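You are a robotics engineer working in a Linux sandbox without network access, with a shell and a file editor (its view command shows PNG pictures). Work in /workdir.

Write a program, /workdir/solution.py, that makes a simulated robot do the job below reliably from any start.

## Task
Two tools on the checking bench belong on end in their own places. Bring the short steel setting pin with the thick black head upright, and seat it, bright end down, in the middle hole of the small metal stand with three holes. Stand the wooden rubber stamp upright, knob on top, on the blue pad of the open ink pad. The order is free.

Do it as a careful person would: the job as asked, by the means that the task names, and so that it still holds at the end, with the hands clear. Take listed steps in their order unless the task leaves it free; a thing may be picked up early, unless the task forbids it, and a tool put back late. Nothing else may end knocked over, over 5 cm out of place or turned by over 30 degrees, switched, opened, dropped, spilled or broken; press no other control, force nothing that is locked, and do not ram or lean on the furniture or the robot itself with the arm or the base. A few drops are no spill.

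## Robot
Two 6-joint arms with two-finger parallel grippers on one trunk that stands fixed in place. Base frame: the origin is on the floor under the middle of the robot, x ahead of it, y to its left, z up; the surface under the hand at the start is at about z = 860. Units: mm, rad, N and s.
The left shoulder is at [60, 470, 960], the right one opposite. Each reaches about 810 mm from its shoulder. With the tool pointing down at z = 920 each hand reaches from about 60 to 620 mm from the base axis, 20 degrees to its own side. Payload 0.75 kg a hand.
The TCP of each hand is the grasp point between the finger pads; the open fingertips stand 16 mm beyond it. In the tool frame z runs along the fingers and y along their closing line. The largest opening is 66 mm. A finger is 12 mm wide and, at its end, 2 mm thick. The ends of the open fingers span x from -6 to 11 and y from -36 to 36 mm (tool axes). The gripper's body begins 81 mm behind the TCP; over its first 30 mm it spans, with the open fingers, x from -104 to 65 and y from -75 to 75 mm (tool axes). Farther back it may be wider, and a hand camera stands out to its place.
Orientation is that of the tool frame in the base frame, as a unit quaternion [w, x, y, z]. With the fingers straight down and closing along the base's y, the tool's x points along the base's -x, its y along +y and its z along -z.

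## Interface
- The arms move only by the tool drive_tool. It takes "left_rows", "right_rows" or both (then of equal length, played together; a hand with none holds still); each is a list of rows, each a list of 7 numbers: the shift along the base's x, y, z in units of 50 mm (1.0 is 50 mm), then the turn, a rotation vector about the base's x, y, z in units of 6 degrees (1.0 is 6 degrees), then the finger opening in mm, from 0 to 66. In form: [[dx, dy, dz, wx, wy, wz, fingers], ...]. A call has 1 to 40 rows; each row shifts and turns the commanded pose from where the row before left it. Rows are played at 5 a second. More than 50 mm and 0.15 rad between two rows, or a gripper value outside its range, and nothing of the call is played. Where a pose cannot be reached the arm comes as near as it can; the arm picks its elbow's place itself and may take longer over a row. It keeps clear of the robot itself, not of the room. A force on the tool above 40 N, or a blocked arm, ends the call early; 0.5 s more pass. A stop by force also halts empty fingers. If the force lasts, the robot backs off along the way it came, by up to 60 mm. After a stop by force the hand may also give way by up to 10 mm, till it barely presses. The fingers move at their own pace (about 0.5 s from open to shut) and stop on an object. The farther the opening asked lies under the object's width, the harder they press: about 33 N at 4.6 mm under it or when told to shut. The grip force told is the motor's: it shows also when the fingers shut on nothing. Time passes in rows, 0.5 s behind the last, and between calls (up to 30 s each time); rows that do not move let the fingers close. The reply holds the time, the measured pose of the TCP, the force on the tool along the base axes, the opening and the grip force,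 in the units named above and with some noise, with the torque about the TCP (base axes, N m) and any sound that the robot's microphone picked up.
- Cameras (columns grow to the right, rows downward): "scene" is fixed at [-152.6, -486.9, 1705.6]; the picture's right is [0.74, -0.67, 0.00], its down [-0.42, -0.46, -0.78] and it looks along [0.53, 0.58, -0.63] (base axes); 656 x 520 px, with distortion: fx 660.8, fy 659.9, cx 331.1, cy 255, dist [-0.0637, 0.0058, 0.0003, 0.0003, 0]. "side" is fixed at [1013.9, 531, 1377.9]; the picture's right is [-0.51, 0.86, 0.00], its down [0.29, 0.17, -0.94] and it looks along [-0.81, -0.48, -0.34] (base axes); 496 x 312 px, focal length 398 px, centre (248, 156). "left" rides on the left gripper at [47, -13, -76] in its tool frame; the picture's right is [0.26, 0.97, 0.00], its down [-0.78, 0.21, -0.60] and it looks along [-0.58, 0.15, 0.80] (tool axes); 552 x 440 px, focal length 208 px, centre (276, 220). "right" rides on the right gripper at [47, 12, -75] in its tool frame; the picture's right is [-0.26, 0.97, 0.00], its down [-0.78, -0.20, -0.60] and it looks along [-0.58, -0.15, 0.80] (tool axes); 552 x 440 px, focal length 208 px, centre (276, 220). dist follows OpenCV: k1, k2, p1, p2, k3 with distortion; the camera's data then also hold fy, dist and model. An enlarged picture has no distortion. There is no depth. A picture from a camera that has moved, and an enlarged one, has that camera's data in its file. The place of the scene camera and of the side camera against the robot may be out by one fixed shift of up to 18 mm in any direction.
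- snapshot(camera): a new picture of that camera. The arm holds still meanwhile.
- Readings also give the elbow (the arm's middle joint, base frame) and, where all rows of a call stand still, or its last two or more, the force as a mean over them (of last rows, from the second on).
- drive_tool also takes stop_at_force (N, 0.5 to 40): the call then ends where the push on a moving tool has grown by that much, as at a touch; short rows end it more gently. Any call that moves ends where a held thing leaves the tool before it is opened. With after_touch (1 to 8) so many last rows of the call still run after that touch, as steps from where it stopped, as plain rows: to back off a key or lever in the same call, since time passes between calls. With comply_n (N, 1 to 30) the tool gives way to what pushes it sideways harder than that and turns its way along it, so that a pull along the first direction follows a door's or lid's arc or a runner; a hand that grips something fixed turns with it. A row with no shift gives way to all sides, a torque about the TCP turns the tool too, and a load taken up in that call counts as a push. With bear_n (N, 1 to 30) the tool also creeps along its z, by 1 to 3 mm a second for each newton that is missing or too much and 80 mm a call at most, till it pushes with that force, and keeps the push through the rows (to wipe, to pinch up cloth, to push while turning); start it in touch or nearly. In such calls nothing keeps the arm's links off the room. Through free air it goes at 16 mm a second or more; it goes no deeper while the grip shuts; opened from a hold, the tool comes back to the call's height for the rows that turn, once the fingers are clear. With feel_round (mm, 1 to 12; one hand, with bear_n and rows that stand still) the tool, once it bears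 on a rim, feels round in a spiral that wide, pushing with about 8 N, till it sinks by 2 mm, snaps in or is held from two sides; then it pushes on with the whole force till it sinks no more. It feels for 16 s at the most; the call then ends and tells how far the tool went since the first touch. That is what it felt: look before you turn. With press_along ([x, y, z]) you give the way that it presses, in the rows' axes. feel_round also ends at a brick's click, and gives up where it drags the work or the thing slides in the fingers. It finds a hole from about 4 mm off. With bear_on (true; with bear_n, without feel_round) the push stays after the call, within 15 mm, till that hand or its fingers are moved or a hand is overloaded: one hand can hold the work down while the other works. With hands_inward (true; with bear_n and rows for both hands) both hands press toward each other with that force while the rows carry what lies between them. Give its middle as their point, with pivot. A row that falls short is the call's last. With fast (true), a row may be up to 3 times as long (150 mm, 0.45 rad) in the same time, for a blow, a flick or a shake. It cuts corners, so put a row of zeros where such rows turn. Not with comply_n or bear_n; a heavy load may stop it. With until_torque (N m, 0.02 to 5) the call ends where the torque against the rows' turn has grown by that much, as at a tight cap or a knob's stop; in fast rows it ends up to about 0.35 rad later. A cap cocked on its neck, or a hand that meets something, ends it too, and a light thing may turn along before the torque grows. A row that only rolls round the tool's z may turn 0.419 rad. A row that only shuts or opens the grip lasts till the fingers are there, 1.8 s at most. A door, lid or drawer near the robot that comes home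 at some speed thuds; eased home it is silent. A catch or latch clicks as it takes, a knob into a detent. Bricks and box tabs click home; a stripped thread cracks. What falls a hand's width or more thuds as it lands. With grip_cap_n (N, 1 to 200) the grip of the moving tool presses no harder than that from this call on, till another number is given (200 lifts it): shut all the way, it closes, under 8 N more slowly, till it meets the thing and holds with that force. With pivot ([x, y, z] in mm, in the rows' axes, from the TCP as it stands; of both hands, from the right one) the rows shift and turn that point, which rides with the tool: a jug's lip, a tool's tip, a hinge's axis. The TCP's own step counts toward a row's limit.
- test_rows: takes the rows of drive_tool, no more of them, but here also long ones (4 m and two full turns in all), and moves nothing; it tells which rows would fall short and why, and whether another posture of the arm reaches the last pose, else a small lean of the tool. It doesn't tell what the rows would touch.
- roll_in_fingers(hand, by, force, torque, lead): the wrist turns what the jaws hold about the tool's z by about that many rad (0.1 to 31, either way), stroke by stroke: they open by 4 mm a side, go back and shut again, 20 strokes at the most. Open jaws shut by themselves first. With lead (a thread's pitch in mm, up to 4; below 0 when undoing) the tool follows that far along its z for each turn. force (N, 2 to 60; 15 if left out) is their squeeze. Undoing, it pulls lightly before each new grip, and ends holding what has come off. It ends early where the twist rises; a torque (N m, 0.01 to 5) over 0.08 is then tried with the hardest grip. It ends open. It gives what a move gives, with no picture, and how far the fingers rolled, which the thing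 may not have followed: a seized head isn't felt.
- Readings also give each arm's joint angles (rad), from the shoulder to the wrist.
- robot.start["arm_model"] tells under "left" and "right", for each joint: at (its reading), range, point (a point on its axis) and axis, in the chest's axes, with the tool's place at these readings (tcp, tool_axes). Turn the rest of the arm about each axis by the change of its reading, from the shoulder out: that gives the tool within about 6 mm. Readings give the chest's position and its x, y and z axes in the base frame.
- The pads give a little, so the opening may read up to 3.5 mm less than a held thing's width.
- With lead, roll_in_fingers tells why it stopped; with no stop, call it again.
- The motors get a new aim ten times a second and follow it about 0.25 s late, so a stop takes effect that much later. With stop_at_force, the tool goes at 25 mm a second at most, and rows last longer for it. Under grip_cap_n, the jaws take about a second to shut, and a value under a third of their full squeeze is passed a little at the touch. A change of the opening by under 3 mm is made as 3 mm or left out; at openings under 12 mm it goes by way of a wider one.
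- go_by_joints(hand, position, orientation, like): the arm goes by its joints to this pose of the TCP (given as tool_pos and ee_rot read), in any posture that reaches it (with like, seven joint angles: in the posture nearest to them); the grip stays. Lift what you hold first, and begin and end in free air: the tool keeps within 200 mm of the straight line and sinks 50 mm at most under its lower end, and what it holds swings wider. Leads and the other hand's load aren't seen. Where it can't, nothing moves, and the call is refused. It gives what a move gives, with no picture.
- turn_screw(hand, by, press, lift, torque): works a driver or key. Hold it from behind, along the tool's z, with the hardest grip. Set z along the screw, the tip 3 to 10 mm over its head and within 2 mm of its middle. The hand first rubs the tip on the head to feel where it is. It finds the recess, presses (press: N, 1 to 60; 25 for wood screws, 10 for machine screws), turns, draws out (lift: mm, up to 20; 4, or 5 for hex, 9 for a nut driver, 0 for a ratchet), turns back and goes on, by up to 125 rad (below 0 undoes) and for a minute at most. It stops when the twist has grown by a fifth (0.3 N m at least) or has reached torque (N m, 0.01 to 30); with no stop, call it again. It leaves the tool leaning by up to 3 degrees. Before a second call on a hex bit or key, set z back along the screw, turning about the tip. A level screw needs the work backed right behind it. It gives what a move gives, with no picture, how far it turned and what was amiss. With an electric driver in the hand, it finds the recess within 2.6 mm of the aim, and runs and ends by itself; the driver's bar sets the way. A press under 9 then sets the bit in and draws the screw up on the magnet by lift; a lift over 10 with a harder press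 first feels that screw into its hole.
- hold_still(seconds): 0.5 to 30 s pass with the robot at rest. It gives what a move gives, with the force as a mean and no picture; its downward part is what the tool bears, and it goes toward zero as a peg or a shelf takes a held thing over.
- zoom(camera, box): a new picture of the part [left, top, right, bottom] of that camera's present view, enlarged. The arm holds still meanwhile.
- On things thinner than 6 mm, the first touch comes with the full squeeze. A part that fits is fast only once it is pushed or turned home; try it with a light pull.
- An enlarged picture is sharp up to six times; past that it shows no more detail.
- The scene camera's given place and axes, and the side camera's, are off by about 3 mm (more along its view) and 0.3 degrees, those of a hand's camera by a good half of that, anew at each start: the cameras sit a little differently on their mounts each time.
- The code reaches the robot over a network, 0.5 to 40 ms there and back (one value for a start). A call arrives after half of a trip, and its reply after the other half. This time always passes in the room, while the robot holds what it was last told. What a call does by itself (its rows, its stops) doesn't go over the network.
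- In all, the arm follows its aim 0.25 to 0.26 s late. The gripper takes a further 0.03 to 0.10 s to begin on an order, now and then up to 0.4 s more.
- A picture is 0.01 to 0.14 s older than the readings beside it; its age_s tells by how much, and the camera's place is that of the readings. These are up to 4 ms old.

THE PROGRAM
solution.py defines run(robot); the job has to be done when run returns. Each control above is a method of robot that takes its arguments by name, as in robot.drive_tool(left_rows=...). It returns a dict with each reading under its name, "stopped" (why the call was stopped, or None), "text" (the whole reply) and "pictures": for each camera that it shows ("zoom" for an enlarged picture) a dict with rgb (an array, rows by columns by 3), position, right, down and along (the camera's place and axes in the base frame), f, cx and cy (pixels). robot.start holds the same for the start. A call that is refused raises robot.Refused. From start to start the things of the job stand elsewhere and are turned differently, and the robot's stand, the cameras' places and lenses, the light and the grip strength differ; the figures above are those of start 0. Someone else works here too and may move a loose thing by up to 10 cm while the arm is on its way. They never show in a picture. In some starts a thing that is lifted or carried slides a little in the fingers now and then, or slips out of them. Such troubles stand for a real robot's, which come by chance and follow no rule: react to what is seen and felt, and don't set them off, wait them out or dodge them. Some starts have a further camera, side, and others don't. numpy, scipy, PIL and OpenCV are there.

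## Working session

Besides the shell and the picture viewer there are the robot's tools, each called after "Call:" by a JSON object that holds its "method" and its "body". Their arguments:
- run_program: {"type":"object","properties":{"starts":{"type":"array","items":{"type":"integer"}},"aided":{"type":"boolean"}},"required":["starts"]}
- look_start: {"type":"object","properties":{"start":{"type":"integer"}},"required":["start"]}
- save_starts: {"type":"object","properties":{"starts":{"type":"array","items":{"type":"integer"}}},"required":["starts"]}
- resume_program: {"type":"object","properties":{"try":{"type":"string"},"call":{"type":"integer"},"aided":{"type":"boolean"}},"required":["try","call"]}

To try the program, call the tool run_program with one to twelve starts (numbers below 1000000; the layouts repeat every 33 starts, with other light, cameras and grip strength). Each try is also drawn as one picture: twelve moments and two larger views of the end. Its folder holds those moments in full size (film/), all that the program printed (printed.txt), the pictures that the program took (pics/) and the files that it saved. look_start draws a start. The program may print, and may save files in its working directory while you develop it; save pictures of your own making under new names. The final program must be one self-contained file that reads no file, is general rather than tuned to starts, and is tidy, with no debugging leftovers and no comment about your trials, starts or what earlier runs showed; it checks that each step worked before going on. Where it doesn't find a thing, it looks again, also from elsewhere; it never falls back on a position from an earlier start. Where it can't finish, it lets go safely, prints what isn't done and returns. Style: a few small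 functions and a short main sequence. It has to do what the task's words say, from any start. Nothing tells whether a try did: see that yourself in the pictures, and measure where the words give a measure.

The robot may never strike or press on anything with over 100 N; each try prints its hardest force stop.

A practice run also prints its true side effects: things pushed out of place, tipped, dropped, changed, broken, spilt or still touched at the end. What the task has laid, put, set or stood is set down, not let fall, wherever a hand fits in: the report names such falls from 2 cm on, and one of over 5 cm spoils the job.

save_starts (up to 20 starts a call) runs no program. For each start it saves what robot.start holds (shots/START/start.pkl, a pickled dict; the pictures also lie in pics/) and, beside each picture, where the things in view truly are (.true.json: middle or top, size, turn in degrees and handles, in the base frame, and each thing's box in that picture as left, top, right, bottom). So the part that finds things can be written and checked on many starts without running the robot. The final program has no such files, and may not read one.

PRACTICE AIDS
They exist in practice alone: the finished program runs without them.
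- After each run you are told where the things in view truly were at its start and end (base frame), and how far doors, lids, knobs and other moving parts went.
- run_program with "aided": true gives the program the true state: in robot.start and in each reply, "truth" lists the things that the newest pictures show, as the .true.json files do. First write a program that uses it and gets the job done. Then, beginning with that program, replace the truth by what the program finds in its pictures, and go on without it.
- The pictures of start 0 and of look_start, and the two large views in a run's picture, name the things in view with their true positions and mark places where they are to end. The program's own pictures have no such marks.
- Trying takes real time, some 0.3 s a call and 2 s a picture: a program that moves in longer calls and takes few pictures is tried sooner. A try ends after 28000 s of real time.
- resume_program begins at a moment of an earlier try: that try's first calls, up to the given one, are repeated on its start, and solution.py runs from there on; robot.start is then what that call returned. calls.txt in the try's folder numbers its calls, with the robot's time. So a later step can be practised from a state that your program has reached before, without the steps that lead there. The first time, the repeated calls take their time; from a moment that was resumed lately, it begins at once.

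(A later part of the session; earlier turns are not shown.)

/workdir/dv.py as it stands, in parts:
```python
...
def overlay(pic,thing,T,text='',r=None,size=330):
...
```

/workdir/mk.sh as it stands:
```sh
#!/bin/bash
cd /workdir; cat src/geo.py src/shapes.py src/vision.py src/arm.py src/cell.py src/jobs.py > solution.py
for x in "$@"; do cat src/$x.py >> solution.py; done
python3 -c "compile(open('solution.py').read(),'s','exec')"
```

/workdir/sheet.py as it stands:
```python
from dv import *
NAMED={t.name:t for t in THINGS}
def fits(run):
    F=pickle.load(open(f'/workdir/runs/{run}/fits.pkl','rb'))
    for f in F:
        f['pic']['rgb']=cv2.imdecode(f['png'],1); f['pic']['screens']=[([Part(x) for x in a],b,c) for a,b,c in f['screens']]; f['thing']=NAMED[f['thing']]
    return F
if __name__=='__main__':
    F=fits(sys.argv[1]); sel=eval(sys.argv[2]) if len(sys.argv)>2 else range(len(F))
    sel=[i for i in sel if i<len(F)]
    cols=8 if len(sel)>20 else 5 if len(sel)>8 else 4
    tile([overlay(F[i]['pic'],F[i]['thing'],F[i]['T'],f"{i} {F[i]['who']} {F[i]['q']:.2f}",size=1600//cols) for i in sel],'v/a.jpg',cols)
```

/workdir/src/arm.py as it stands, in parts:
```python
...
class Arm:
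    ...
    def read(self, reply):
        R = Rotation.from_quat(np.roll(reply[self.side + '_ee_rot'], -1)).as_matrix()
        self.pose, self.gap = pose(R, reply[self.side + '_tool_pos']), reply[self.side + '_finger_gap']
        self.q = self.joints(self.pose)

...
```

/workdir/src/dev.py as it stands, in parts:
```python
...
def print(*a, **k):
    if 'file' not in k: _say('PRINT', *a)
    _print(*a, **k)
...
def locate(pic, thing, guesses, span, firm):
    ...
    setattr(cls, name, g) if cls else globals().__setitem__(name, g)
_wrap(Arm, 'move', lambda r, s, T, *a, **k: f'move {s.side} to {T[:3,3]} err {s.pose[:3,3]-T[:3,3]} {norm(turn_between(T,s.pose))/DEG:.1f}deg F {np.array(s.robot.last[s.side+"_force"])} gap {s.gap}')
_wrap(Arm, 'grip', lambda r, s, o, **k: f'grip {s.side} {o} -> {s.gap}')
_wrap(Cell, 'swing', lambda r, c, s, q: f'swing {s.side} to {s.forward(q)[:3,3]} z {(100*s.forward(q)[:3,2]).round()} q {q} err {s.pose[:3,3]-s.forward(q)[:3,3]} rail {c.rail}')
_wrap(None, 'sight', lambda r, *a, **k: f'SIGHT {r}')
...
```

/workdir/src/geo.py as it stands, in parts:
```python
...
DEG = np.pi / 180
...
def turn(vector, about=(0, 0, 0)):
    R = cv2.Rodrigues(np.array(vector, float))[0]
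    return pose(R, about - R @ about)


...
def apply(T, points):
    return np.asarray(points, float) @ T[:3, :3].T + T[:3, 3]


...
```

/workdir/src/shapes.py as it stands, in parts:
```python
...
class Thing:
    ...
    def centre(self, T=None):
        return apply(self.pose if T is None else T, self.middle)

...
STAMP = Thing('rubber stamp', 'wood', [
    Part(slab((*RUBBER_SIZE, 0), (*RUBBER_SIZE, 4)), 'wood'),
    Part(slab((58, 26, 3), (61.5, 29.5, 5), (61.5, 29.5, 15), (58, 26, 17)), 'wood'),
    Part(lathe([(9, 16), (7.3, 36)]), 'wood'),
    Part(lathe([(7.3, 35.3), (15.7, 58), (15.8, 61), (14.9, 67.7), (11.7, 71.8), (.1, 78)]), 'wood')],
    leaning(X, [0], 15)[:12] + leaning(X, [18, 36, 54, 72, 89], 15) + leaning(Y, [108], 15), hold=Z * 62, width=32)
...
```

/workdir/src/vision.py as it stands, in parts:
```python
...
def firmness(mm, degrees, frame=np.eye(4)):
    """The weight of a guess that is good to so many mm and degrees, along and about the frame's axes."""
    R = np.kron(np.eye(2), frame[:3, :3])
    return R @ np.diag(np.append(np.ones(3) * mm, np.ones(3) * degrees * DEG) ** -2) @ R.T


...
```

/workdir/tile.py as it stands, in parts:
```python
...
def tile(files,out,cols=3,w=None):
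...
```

View /workdir/v/a.jpg

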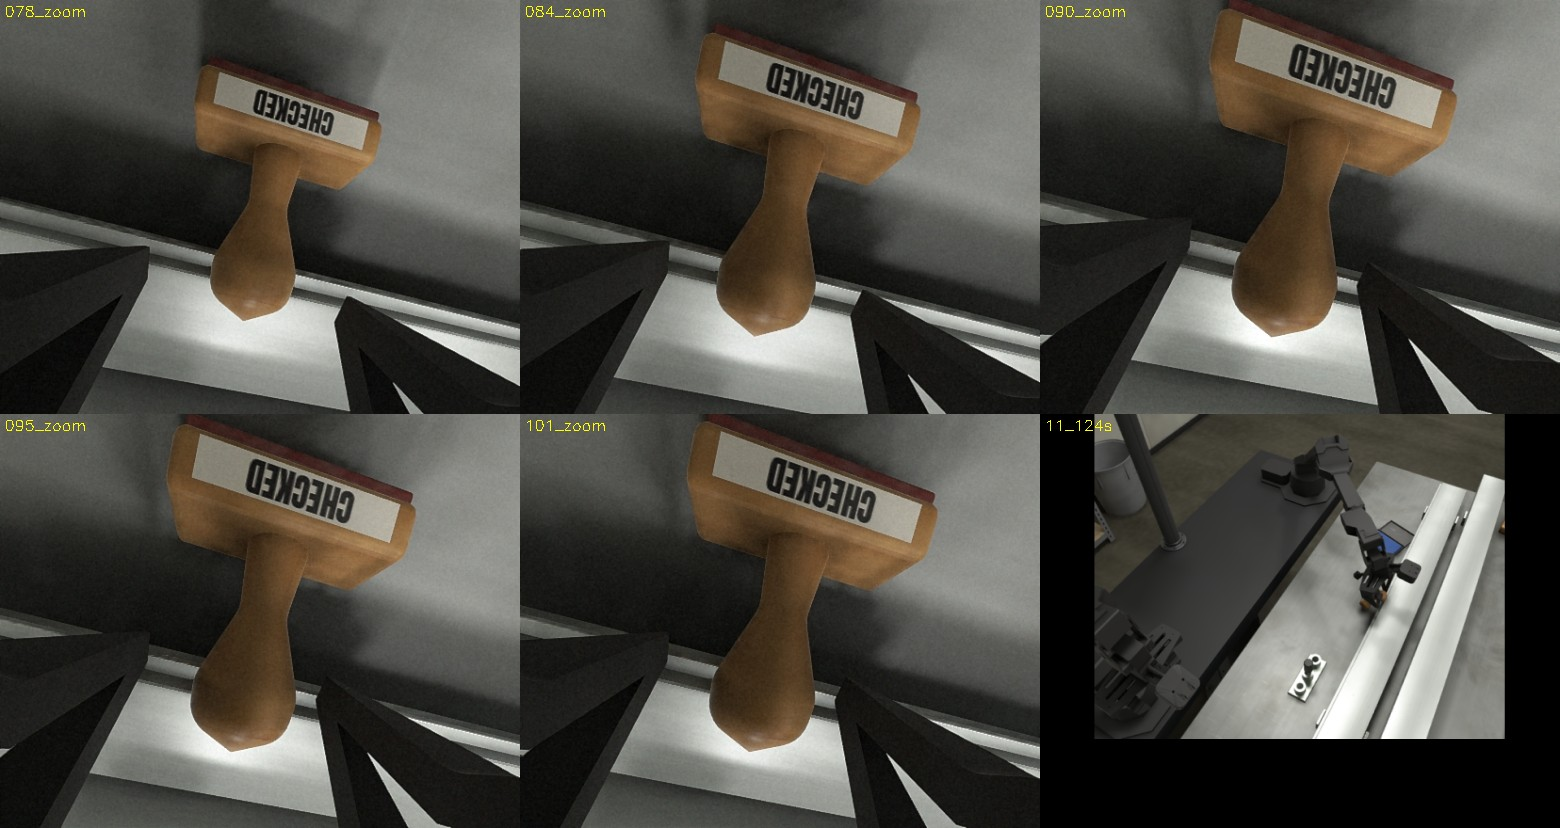

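```bash
cd /workdir && export OMP_NUM_THREADS=1 && cat > t12.py <<'E'
from sheet import *
F=fits('011_start2'); ims=[]
for i in (27,28,29,32,34,36):
    f=F[i]; pic=f['pic']; tool=pic['screens'][0][1]
    G=np.array([4,0,7.])
    H=inv(tool)@f['T']; c=apply(H,STAMP.hold)
    guesses=[tool@turn(v*DEG,c)@H for v in (0*X,10*Y,-10*Y,10*Z,-10*Z,10*X,-10*X)]
    pic={**pic,'screens':pic['screens'][:1]}
    q,T=locate(pic,STAMP,guesses,12,firmness((8,5,8),(15,15,15),tool))
    q,T=locate(pic,STAMP,[T],6,firmness((8,5,8),(15,15,15),tool))
    H=inv(tool)@T
    print(i,round(f['q'],2),round(q,2),'hold',apply(H,STAMP.hold),'axis',H[:3,2],'x',H[:3,0],f['truth']['rubber stamp']['centre'],STAMP.centre(T))
    ims.append(overlay(pic,STAMP,T,f'{i} {q:.2f}',size=520))
tile(ims,'v/a.jpg',3)
E
python3 t12.py
```

```text
27 0.59 0.59 hold [4.25 0.74 6.55] axis [-0.88  0.   -0.47] x [-0.    1.    0.01] [492.0, 70.0, 897.0] [491.81  65.23 897.66]
28 0.56 0.56 hold [ 4.79 -1.05  7.34] axis [-0.89 -0.03 -0.46] x [-0.04  1.    0.02] [458.0, 68.0, 923.0] [458.13  62.95 922.83]
29 0.31 0.48 hold [ 7.17 -1.45  3.84] axis [-0.84 -0.11 -0.53] x [-0.17  0.98  0.06] [453.0, 382.0, 961.0] [453.27 382.21 962.69]
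32 0.38 0.53 hold [ 8.12 -1.49  3.68] axis [-0.82 -0.19 -0.53] x [-0.23  0.97  0.01] [440.0, 300.0, 939.0] [439.31 300.76 932.79]
34 0.32 0.55 hold [ 9.34 -1.73  2.62] axis [-0.81 -0.22 -0.54] x [-0.31  0.95  0.07] [441.0, 297.0, 931.0] [439.42 297.54 924.57]
36 0.35 0.53 hold [ 9.42 -1.78  2.54] axis [-0.81 -0.22 -0.54] x [-0.3   0.95  0.06] [442.0, 298.0, 921.0] [440.43 298.41 914.34]
```

View /workdir/v/a.jpg

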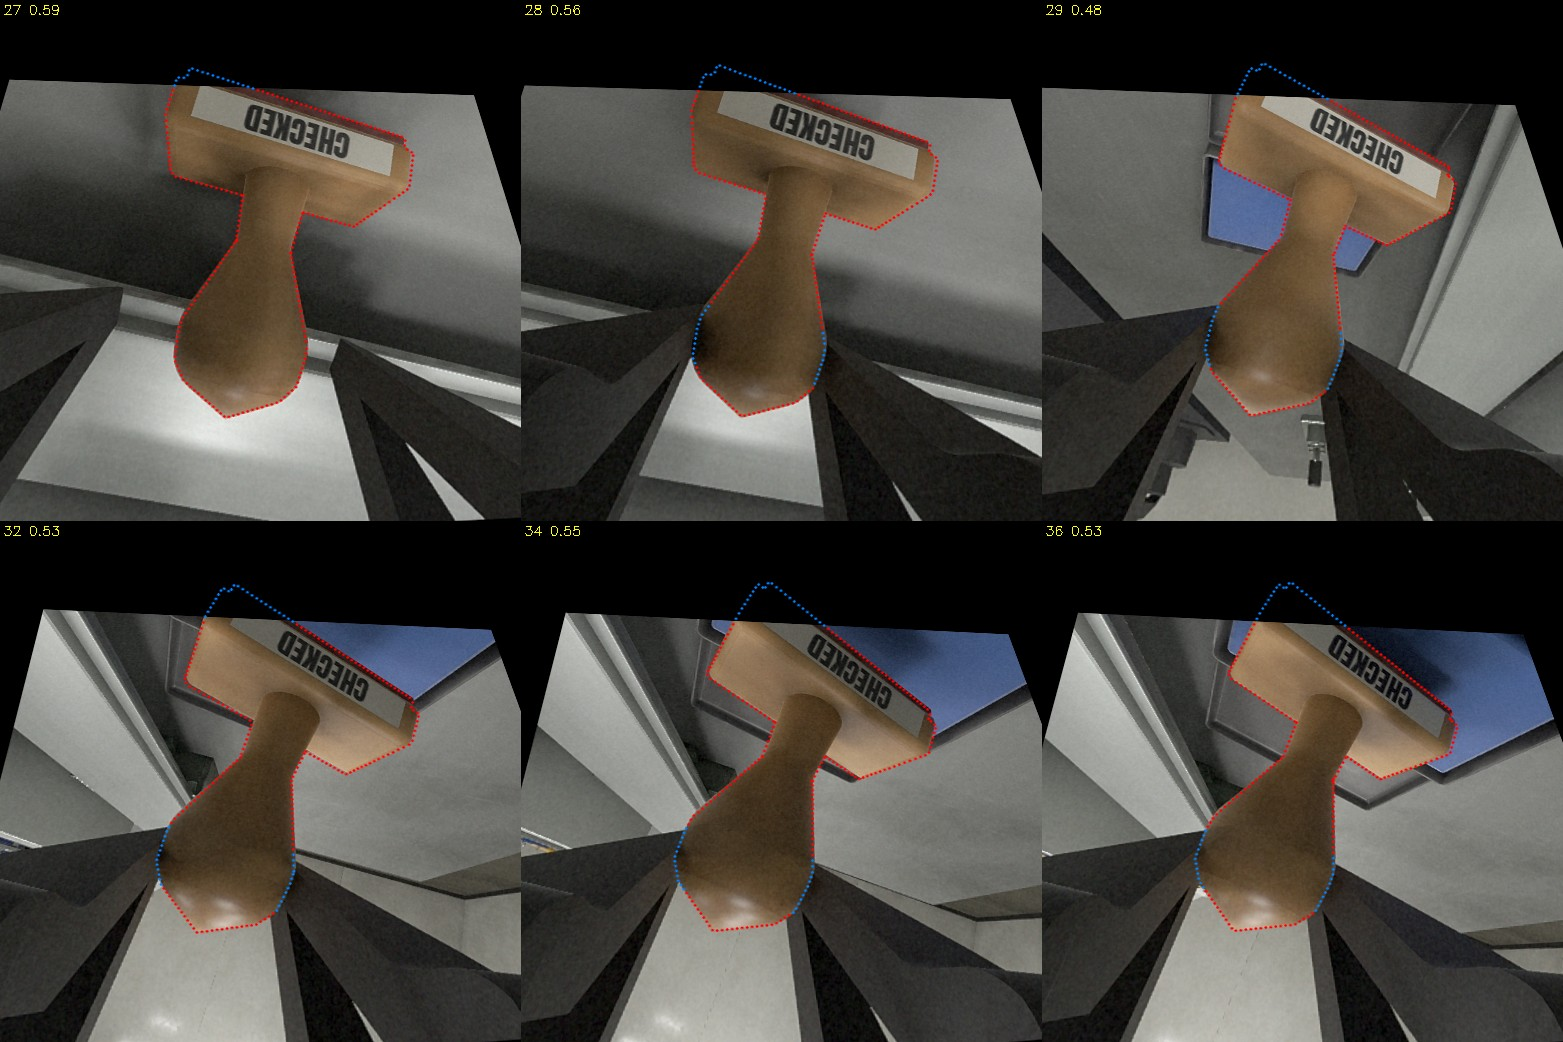

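```bash
cd /workdir && sed -i 's/^EXP=.*/EXP=dict(grip=(0,0,5.),hold=61,cap=0,slants=(0,62))/' src/exp.py && python3 - <<'E'
s=open('src/dev.py').read()
s=s.replace("gap {s.gap}')\n_wrap(Arm, 'grip'","gap {s.gap} dev {((s.q-s.command)*1000).round()}')\n_wrap(Arm, 'grip'")
s=s.replace("rail {c.rail}')","rail {c.rail} dev {((s.q-s.command)*1000).round()}')")
open('src/dev.py','w').write(s)
E
./mk.sh dev exp
```

```text
(no output)
```

Call:
{"method": "resume_program", "body": {"try": "011_start2", "call": 56, "aided": true}}

```text
start 2: the program ran to its end; ended at 157 s after 30 calls; force stops 0; side effects: stamp is still touched; picture: runs/015_start2/film.png
truly, at the start (base frame, mm): setting pin middle [484.0, -69.0, 871.0], turned -89.0 degrees; middle pin stand hole top [430.0, -220.0, 872.0], turned -90.0 degrees; rubber stamp middle [492.0, 70.0, 897.0], turned -90.0 degrees; ink pad top [434.0, 301.0, 874.0], turned -18.0 degrees; ink pad middle [445.0, 335.0, 868.0], turned -18.0 degrees; left battery catch middle [650.0, -558.0, 1077.0], turned to 0.0 degrees (shut 0.0, open 50.0); battery pack middle [650.0, -590.0, 1096.0], turned -90.0 degrees; right battery catch middle [650.0, -622.0, 1077.0], turned to 0.0 degrees (shut 0.0, open 50.0); pin stand middle [430.0, -220.0, 879.0], turned -90.0 degrees; scanner tool head middle [649.0, -592.0, 965.0], turned -90.0 degrees; left bench drawer middle [398.0, 397.0, 741.0], slid to 0.0 (shut 0.0, open 360.0)
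truly, at the end (base frame, mm): setting pin middle [431.0, -219.0, 912.0], turned 79.0 degrees; middle pin stand hole top [431.0, -220.0, 872.0], turned -90.0 degrees; rubber stamp middle [436.0, 295.0, 968.0], turned -24.0 degrees; ink pad top [434.0, 301.0, 874.0], turned -18.0 degrees; ink pad middle [445.0, 335.0, 868.0], turned -18.0 degrees; spare flat rail middle [562.0, 100.0, 895.0], turned -90.0 degrees; spare box rail middle [685.0, 100.0, 924.0], turned -90.0 degrees; left battery catch middle [650.0, -558.0, 1077.0], turned to 0.0 degrees (shut 0.0, open 50.0); battery pack middle [650.0, -590.0, 1096.0], turned -90.0 degrees; right battery catch middle [650.0, -622.0, 1077.0], turned to 0.0 degrees (shut 0.0, open 50.0); pin stand middle [431.0, -220.0, 879.0], turned -90.0 degrees
truly, parts that move: left battery catch turns from 0 (shut) to 50 (open) degrees: 0 at the start, 0 to 0 on the way, 0 at the end; right battery catch turns from 0 (shut) to 50 (open) degrees: 0 at the start, 0 to 0 on the way, 0 at the end; left bench drawer slides from 0 (shut) to 360 (open) mm: 0 at the start, 0 to 0 on the way, 0 at the end; middle bench drawer slides from 0 (shut) to 360 (open) mm: 0 at the start, 0 to 0 on the way, 0 at the end
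lifted t 116 q 0.56 gap 28.9 F None hold [-0.4 -1.3  4.6] axis [-88.  -3. -48.] x [ -4. 100.   2.]
carried t 123 q 0.51 gap 28.5 F None hold [-0.3 -1.3  3.8] axis [-88.  -1. -48.] x [ -5. 100.   7.]
waited t 140 q 0.51 gap 28.5 F None hold [-0.3 -1.3  3.6] axis [-88.  -1. -48.] x [ -5. 100.   7.]
waited t 157 q 0.51 gap 28.5 F None hold [-0.2 -1.4  3.5] axis [-87.  -1. -48.] x [ -5. 100.   7.]
```

```bash
cd /workdir && cut -c1-260 runs/015_start2/log.txt | grep -v fit; sed -i 's/^EXP=.*/EXP=dict(grip=(-4.5,0,6.),hold=61,cap=0,slants=(0,50))/' src/exp.py && ./mk.sh dev exp
```

```text
[  7 101.4] grip left 60 -> 60.1
[  8 103.3] swing left to [489.2  65.5 963.2] z [ 30.  -5. -95.] q [-0.8  0.7  0.8  0.2  1.3 -0.9] err [ 1.2 -2.1 -4.7] rail 517.0 dev [ -2.   5. -22.   1.  16.   2.]
[ 13 107.7] move left to [498.   67.  939.8] err [-0.3 -1.3  2.2] 0.2deg F [ 9.6 -8.7 -3.4] gap 60.1 dev [  5.  55. -24.  -5.  18.   5.]
[ 17 111.2] move left to [505.5  66.3 917.7] err [-0.4  0.4 -0.5] 0.3deg F [-5.4  5.5 -7.3] gap 60.1 dev [-1. 32. -0. -0.  2.  2.]
[ 19 112.7] grip left 0 -> 28.9
[ 20 115.7] move left to [474.3  66.6 952.7] err [ 2.2  1.4 -5.2] 0.5deg F [ 19.8 -20.3   1.1] gap 28.9 dev [ 5. 43. -8. -1. -4.  9.]
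[ 23 123.2] swing left to [432.6 293.8 977.3] z [ 27.  84. -47.] q [-0.8  0.5  1.5  0.9  1.8 -2.2] err [ 0.1 -1.3 10.5] rail 517.0 dev [ -3.  -7. -15.   9.   7.  19.]
[ 26 140.2] grip left 0 -> 28.5
[ 29 157.1] grip left 0 -> 28.5
```

Call:
{"method": "resume_program", "body": {"try": "011_start2", "call": 56, "aided": true}}

```text
start 2: the program ran to its end; ended at 165 s after 35 calls; force stops 0; side effects: stamp is still touched; picture: runs/016_start2/film.png
truly, at the start (base frame, mm): setting pin middle [484.0, -69.0, 871.0], turned -89.0 degrees; middle pin stand hole top [430.0, -220.0, 872.0], turned -90.0 degrees; rubber stamp middle [492.0, 70.0, 897.0], turned -90.0 degrees; ink pad top [434.0, 301.0, 874.0], turned -18.0 degrees; ink pad middle [445.0, 335.0, 868.0], turned -18.0 degrees; left battery catch middle [650.0, -558.0, 1077.0], turned to 0.0 degrees (shut 0.0, open 50.0); battery pack middle [650.0, -590.0, 1096.0], turned -90.0 degrees; right battery catch middle [650.0, -622.0, 1077.0], turned to 0.0 degrees (shut 0.0, open 50.0); pin stand middle [430.0, -220.0, 879.0], turned -90.0 degrees; scanner tool head middle [649.0, -592.0, 965.0], turned -90.0 degrees; left bench drawer middle [398.0, 397.0, 741.0], slid to 0.0 (shut 0.0, open 360.0)
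truly, at the end (base frame, mm): setting pin middle [431.0, -219.0, 912.0], turned 79.0 degrees; middle pin stand hole top [431.0, -220.0, 872.0], turned -90.0 degrees; rubber stamp middle [431.0, 298.0, 955.0], turned 157.0 degrees; ink pad top [434.0, 301.0, 874.0], turned -18.0 degrees; ink pad middle [445.0, 335.0, 868.0], turned -18.0 degrees; spare flat rail middle [562.0, 100.0, 895.0], turned -90.0 degrees; spare box rail middle [685.0, 100.0, 924.0], turned -90.0 degrees; left battery catch middle [650.0, -558.0, 1077.0], turned to 0.0 degrees (shut 0.0, open 50.0); battery pack middle [650.0, -590.0, 1096.0], turned -90.0 degrees; right battery catch middle [650.0, -622.0, 1077.0], turned to 0.0 degrees (shut 0.0, open 50.0); pin stand middle [431.0, -220.0, 879.0], turned -90.0 degrees
truly, parts that move: left battery catch turns from 0 (shut) to 50 (open) degrees: 0 at the start, 0 to 0 on the way, 0 at the end; right battery catch turns from 0 (shut) to 50 (open) degrees: 0 at the start, 0 to 0 on the way, 0 at the end; left bench drawer slides from 0 (shut) to 360 (open) mm: 0 at the start, 0 to 0 on the way, 0 at the end; middle bench drawer slides from 0 (shut) to 360 (open) mm: 0 at the start, 0 to 0 on the way, 0 at the end
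lifted t 120 q 0.57 gap 29.6 F None hold [-4.3 -1.5  7. ] axis [-75.  -2. -67.] x [ 15.  97. -20.]
carried t 131 q 0.56 gap 29.6 F None hold [-4.1 -1.5  6.7] axis [-74.  -2. -67.] x [ 15.  97. -20.]
waited t 148 q 0.56 gap 29.6 F None hold [-4.1 -1.6  6.6] axis [-74.  -3. -67.] x [ 15.  97. -20.]
waited t 165 q 0.56 gap 29.6 F None hold [-4.  -1.6  6.5] axis [-74.  -3. -67.] x [ 15.  97. -20.]
```

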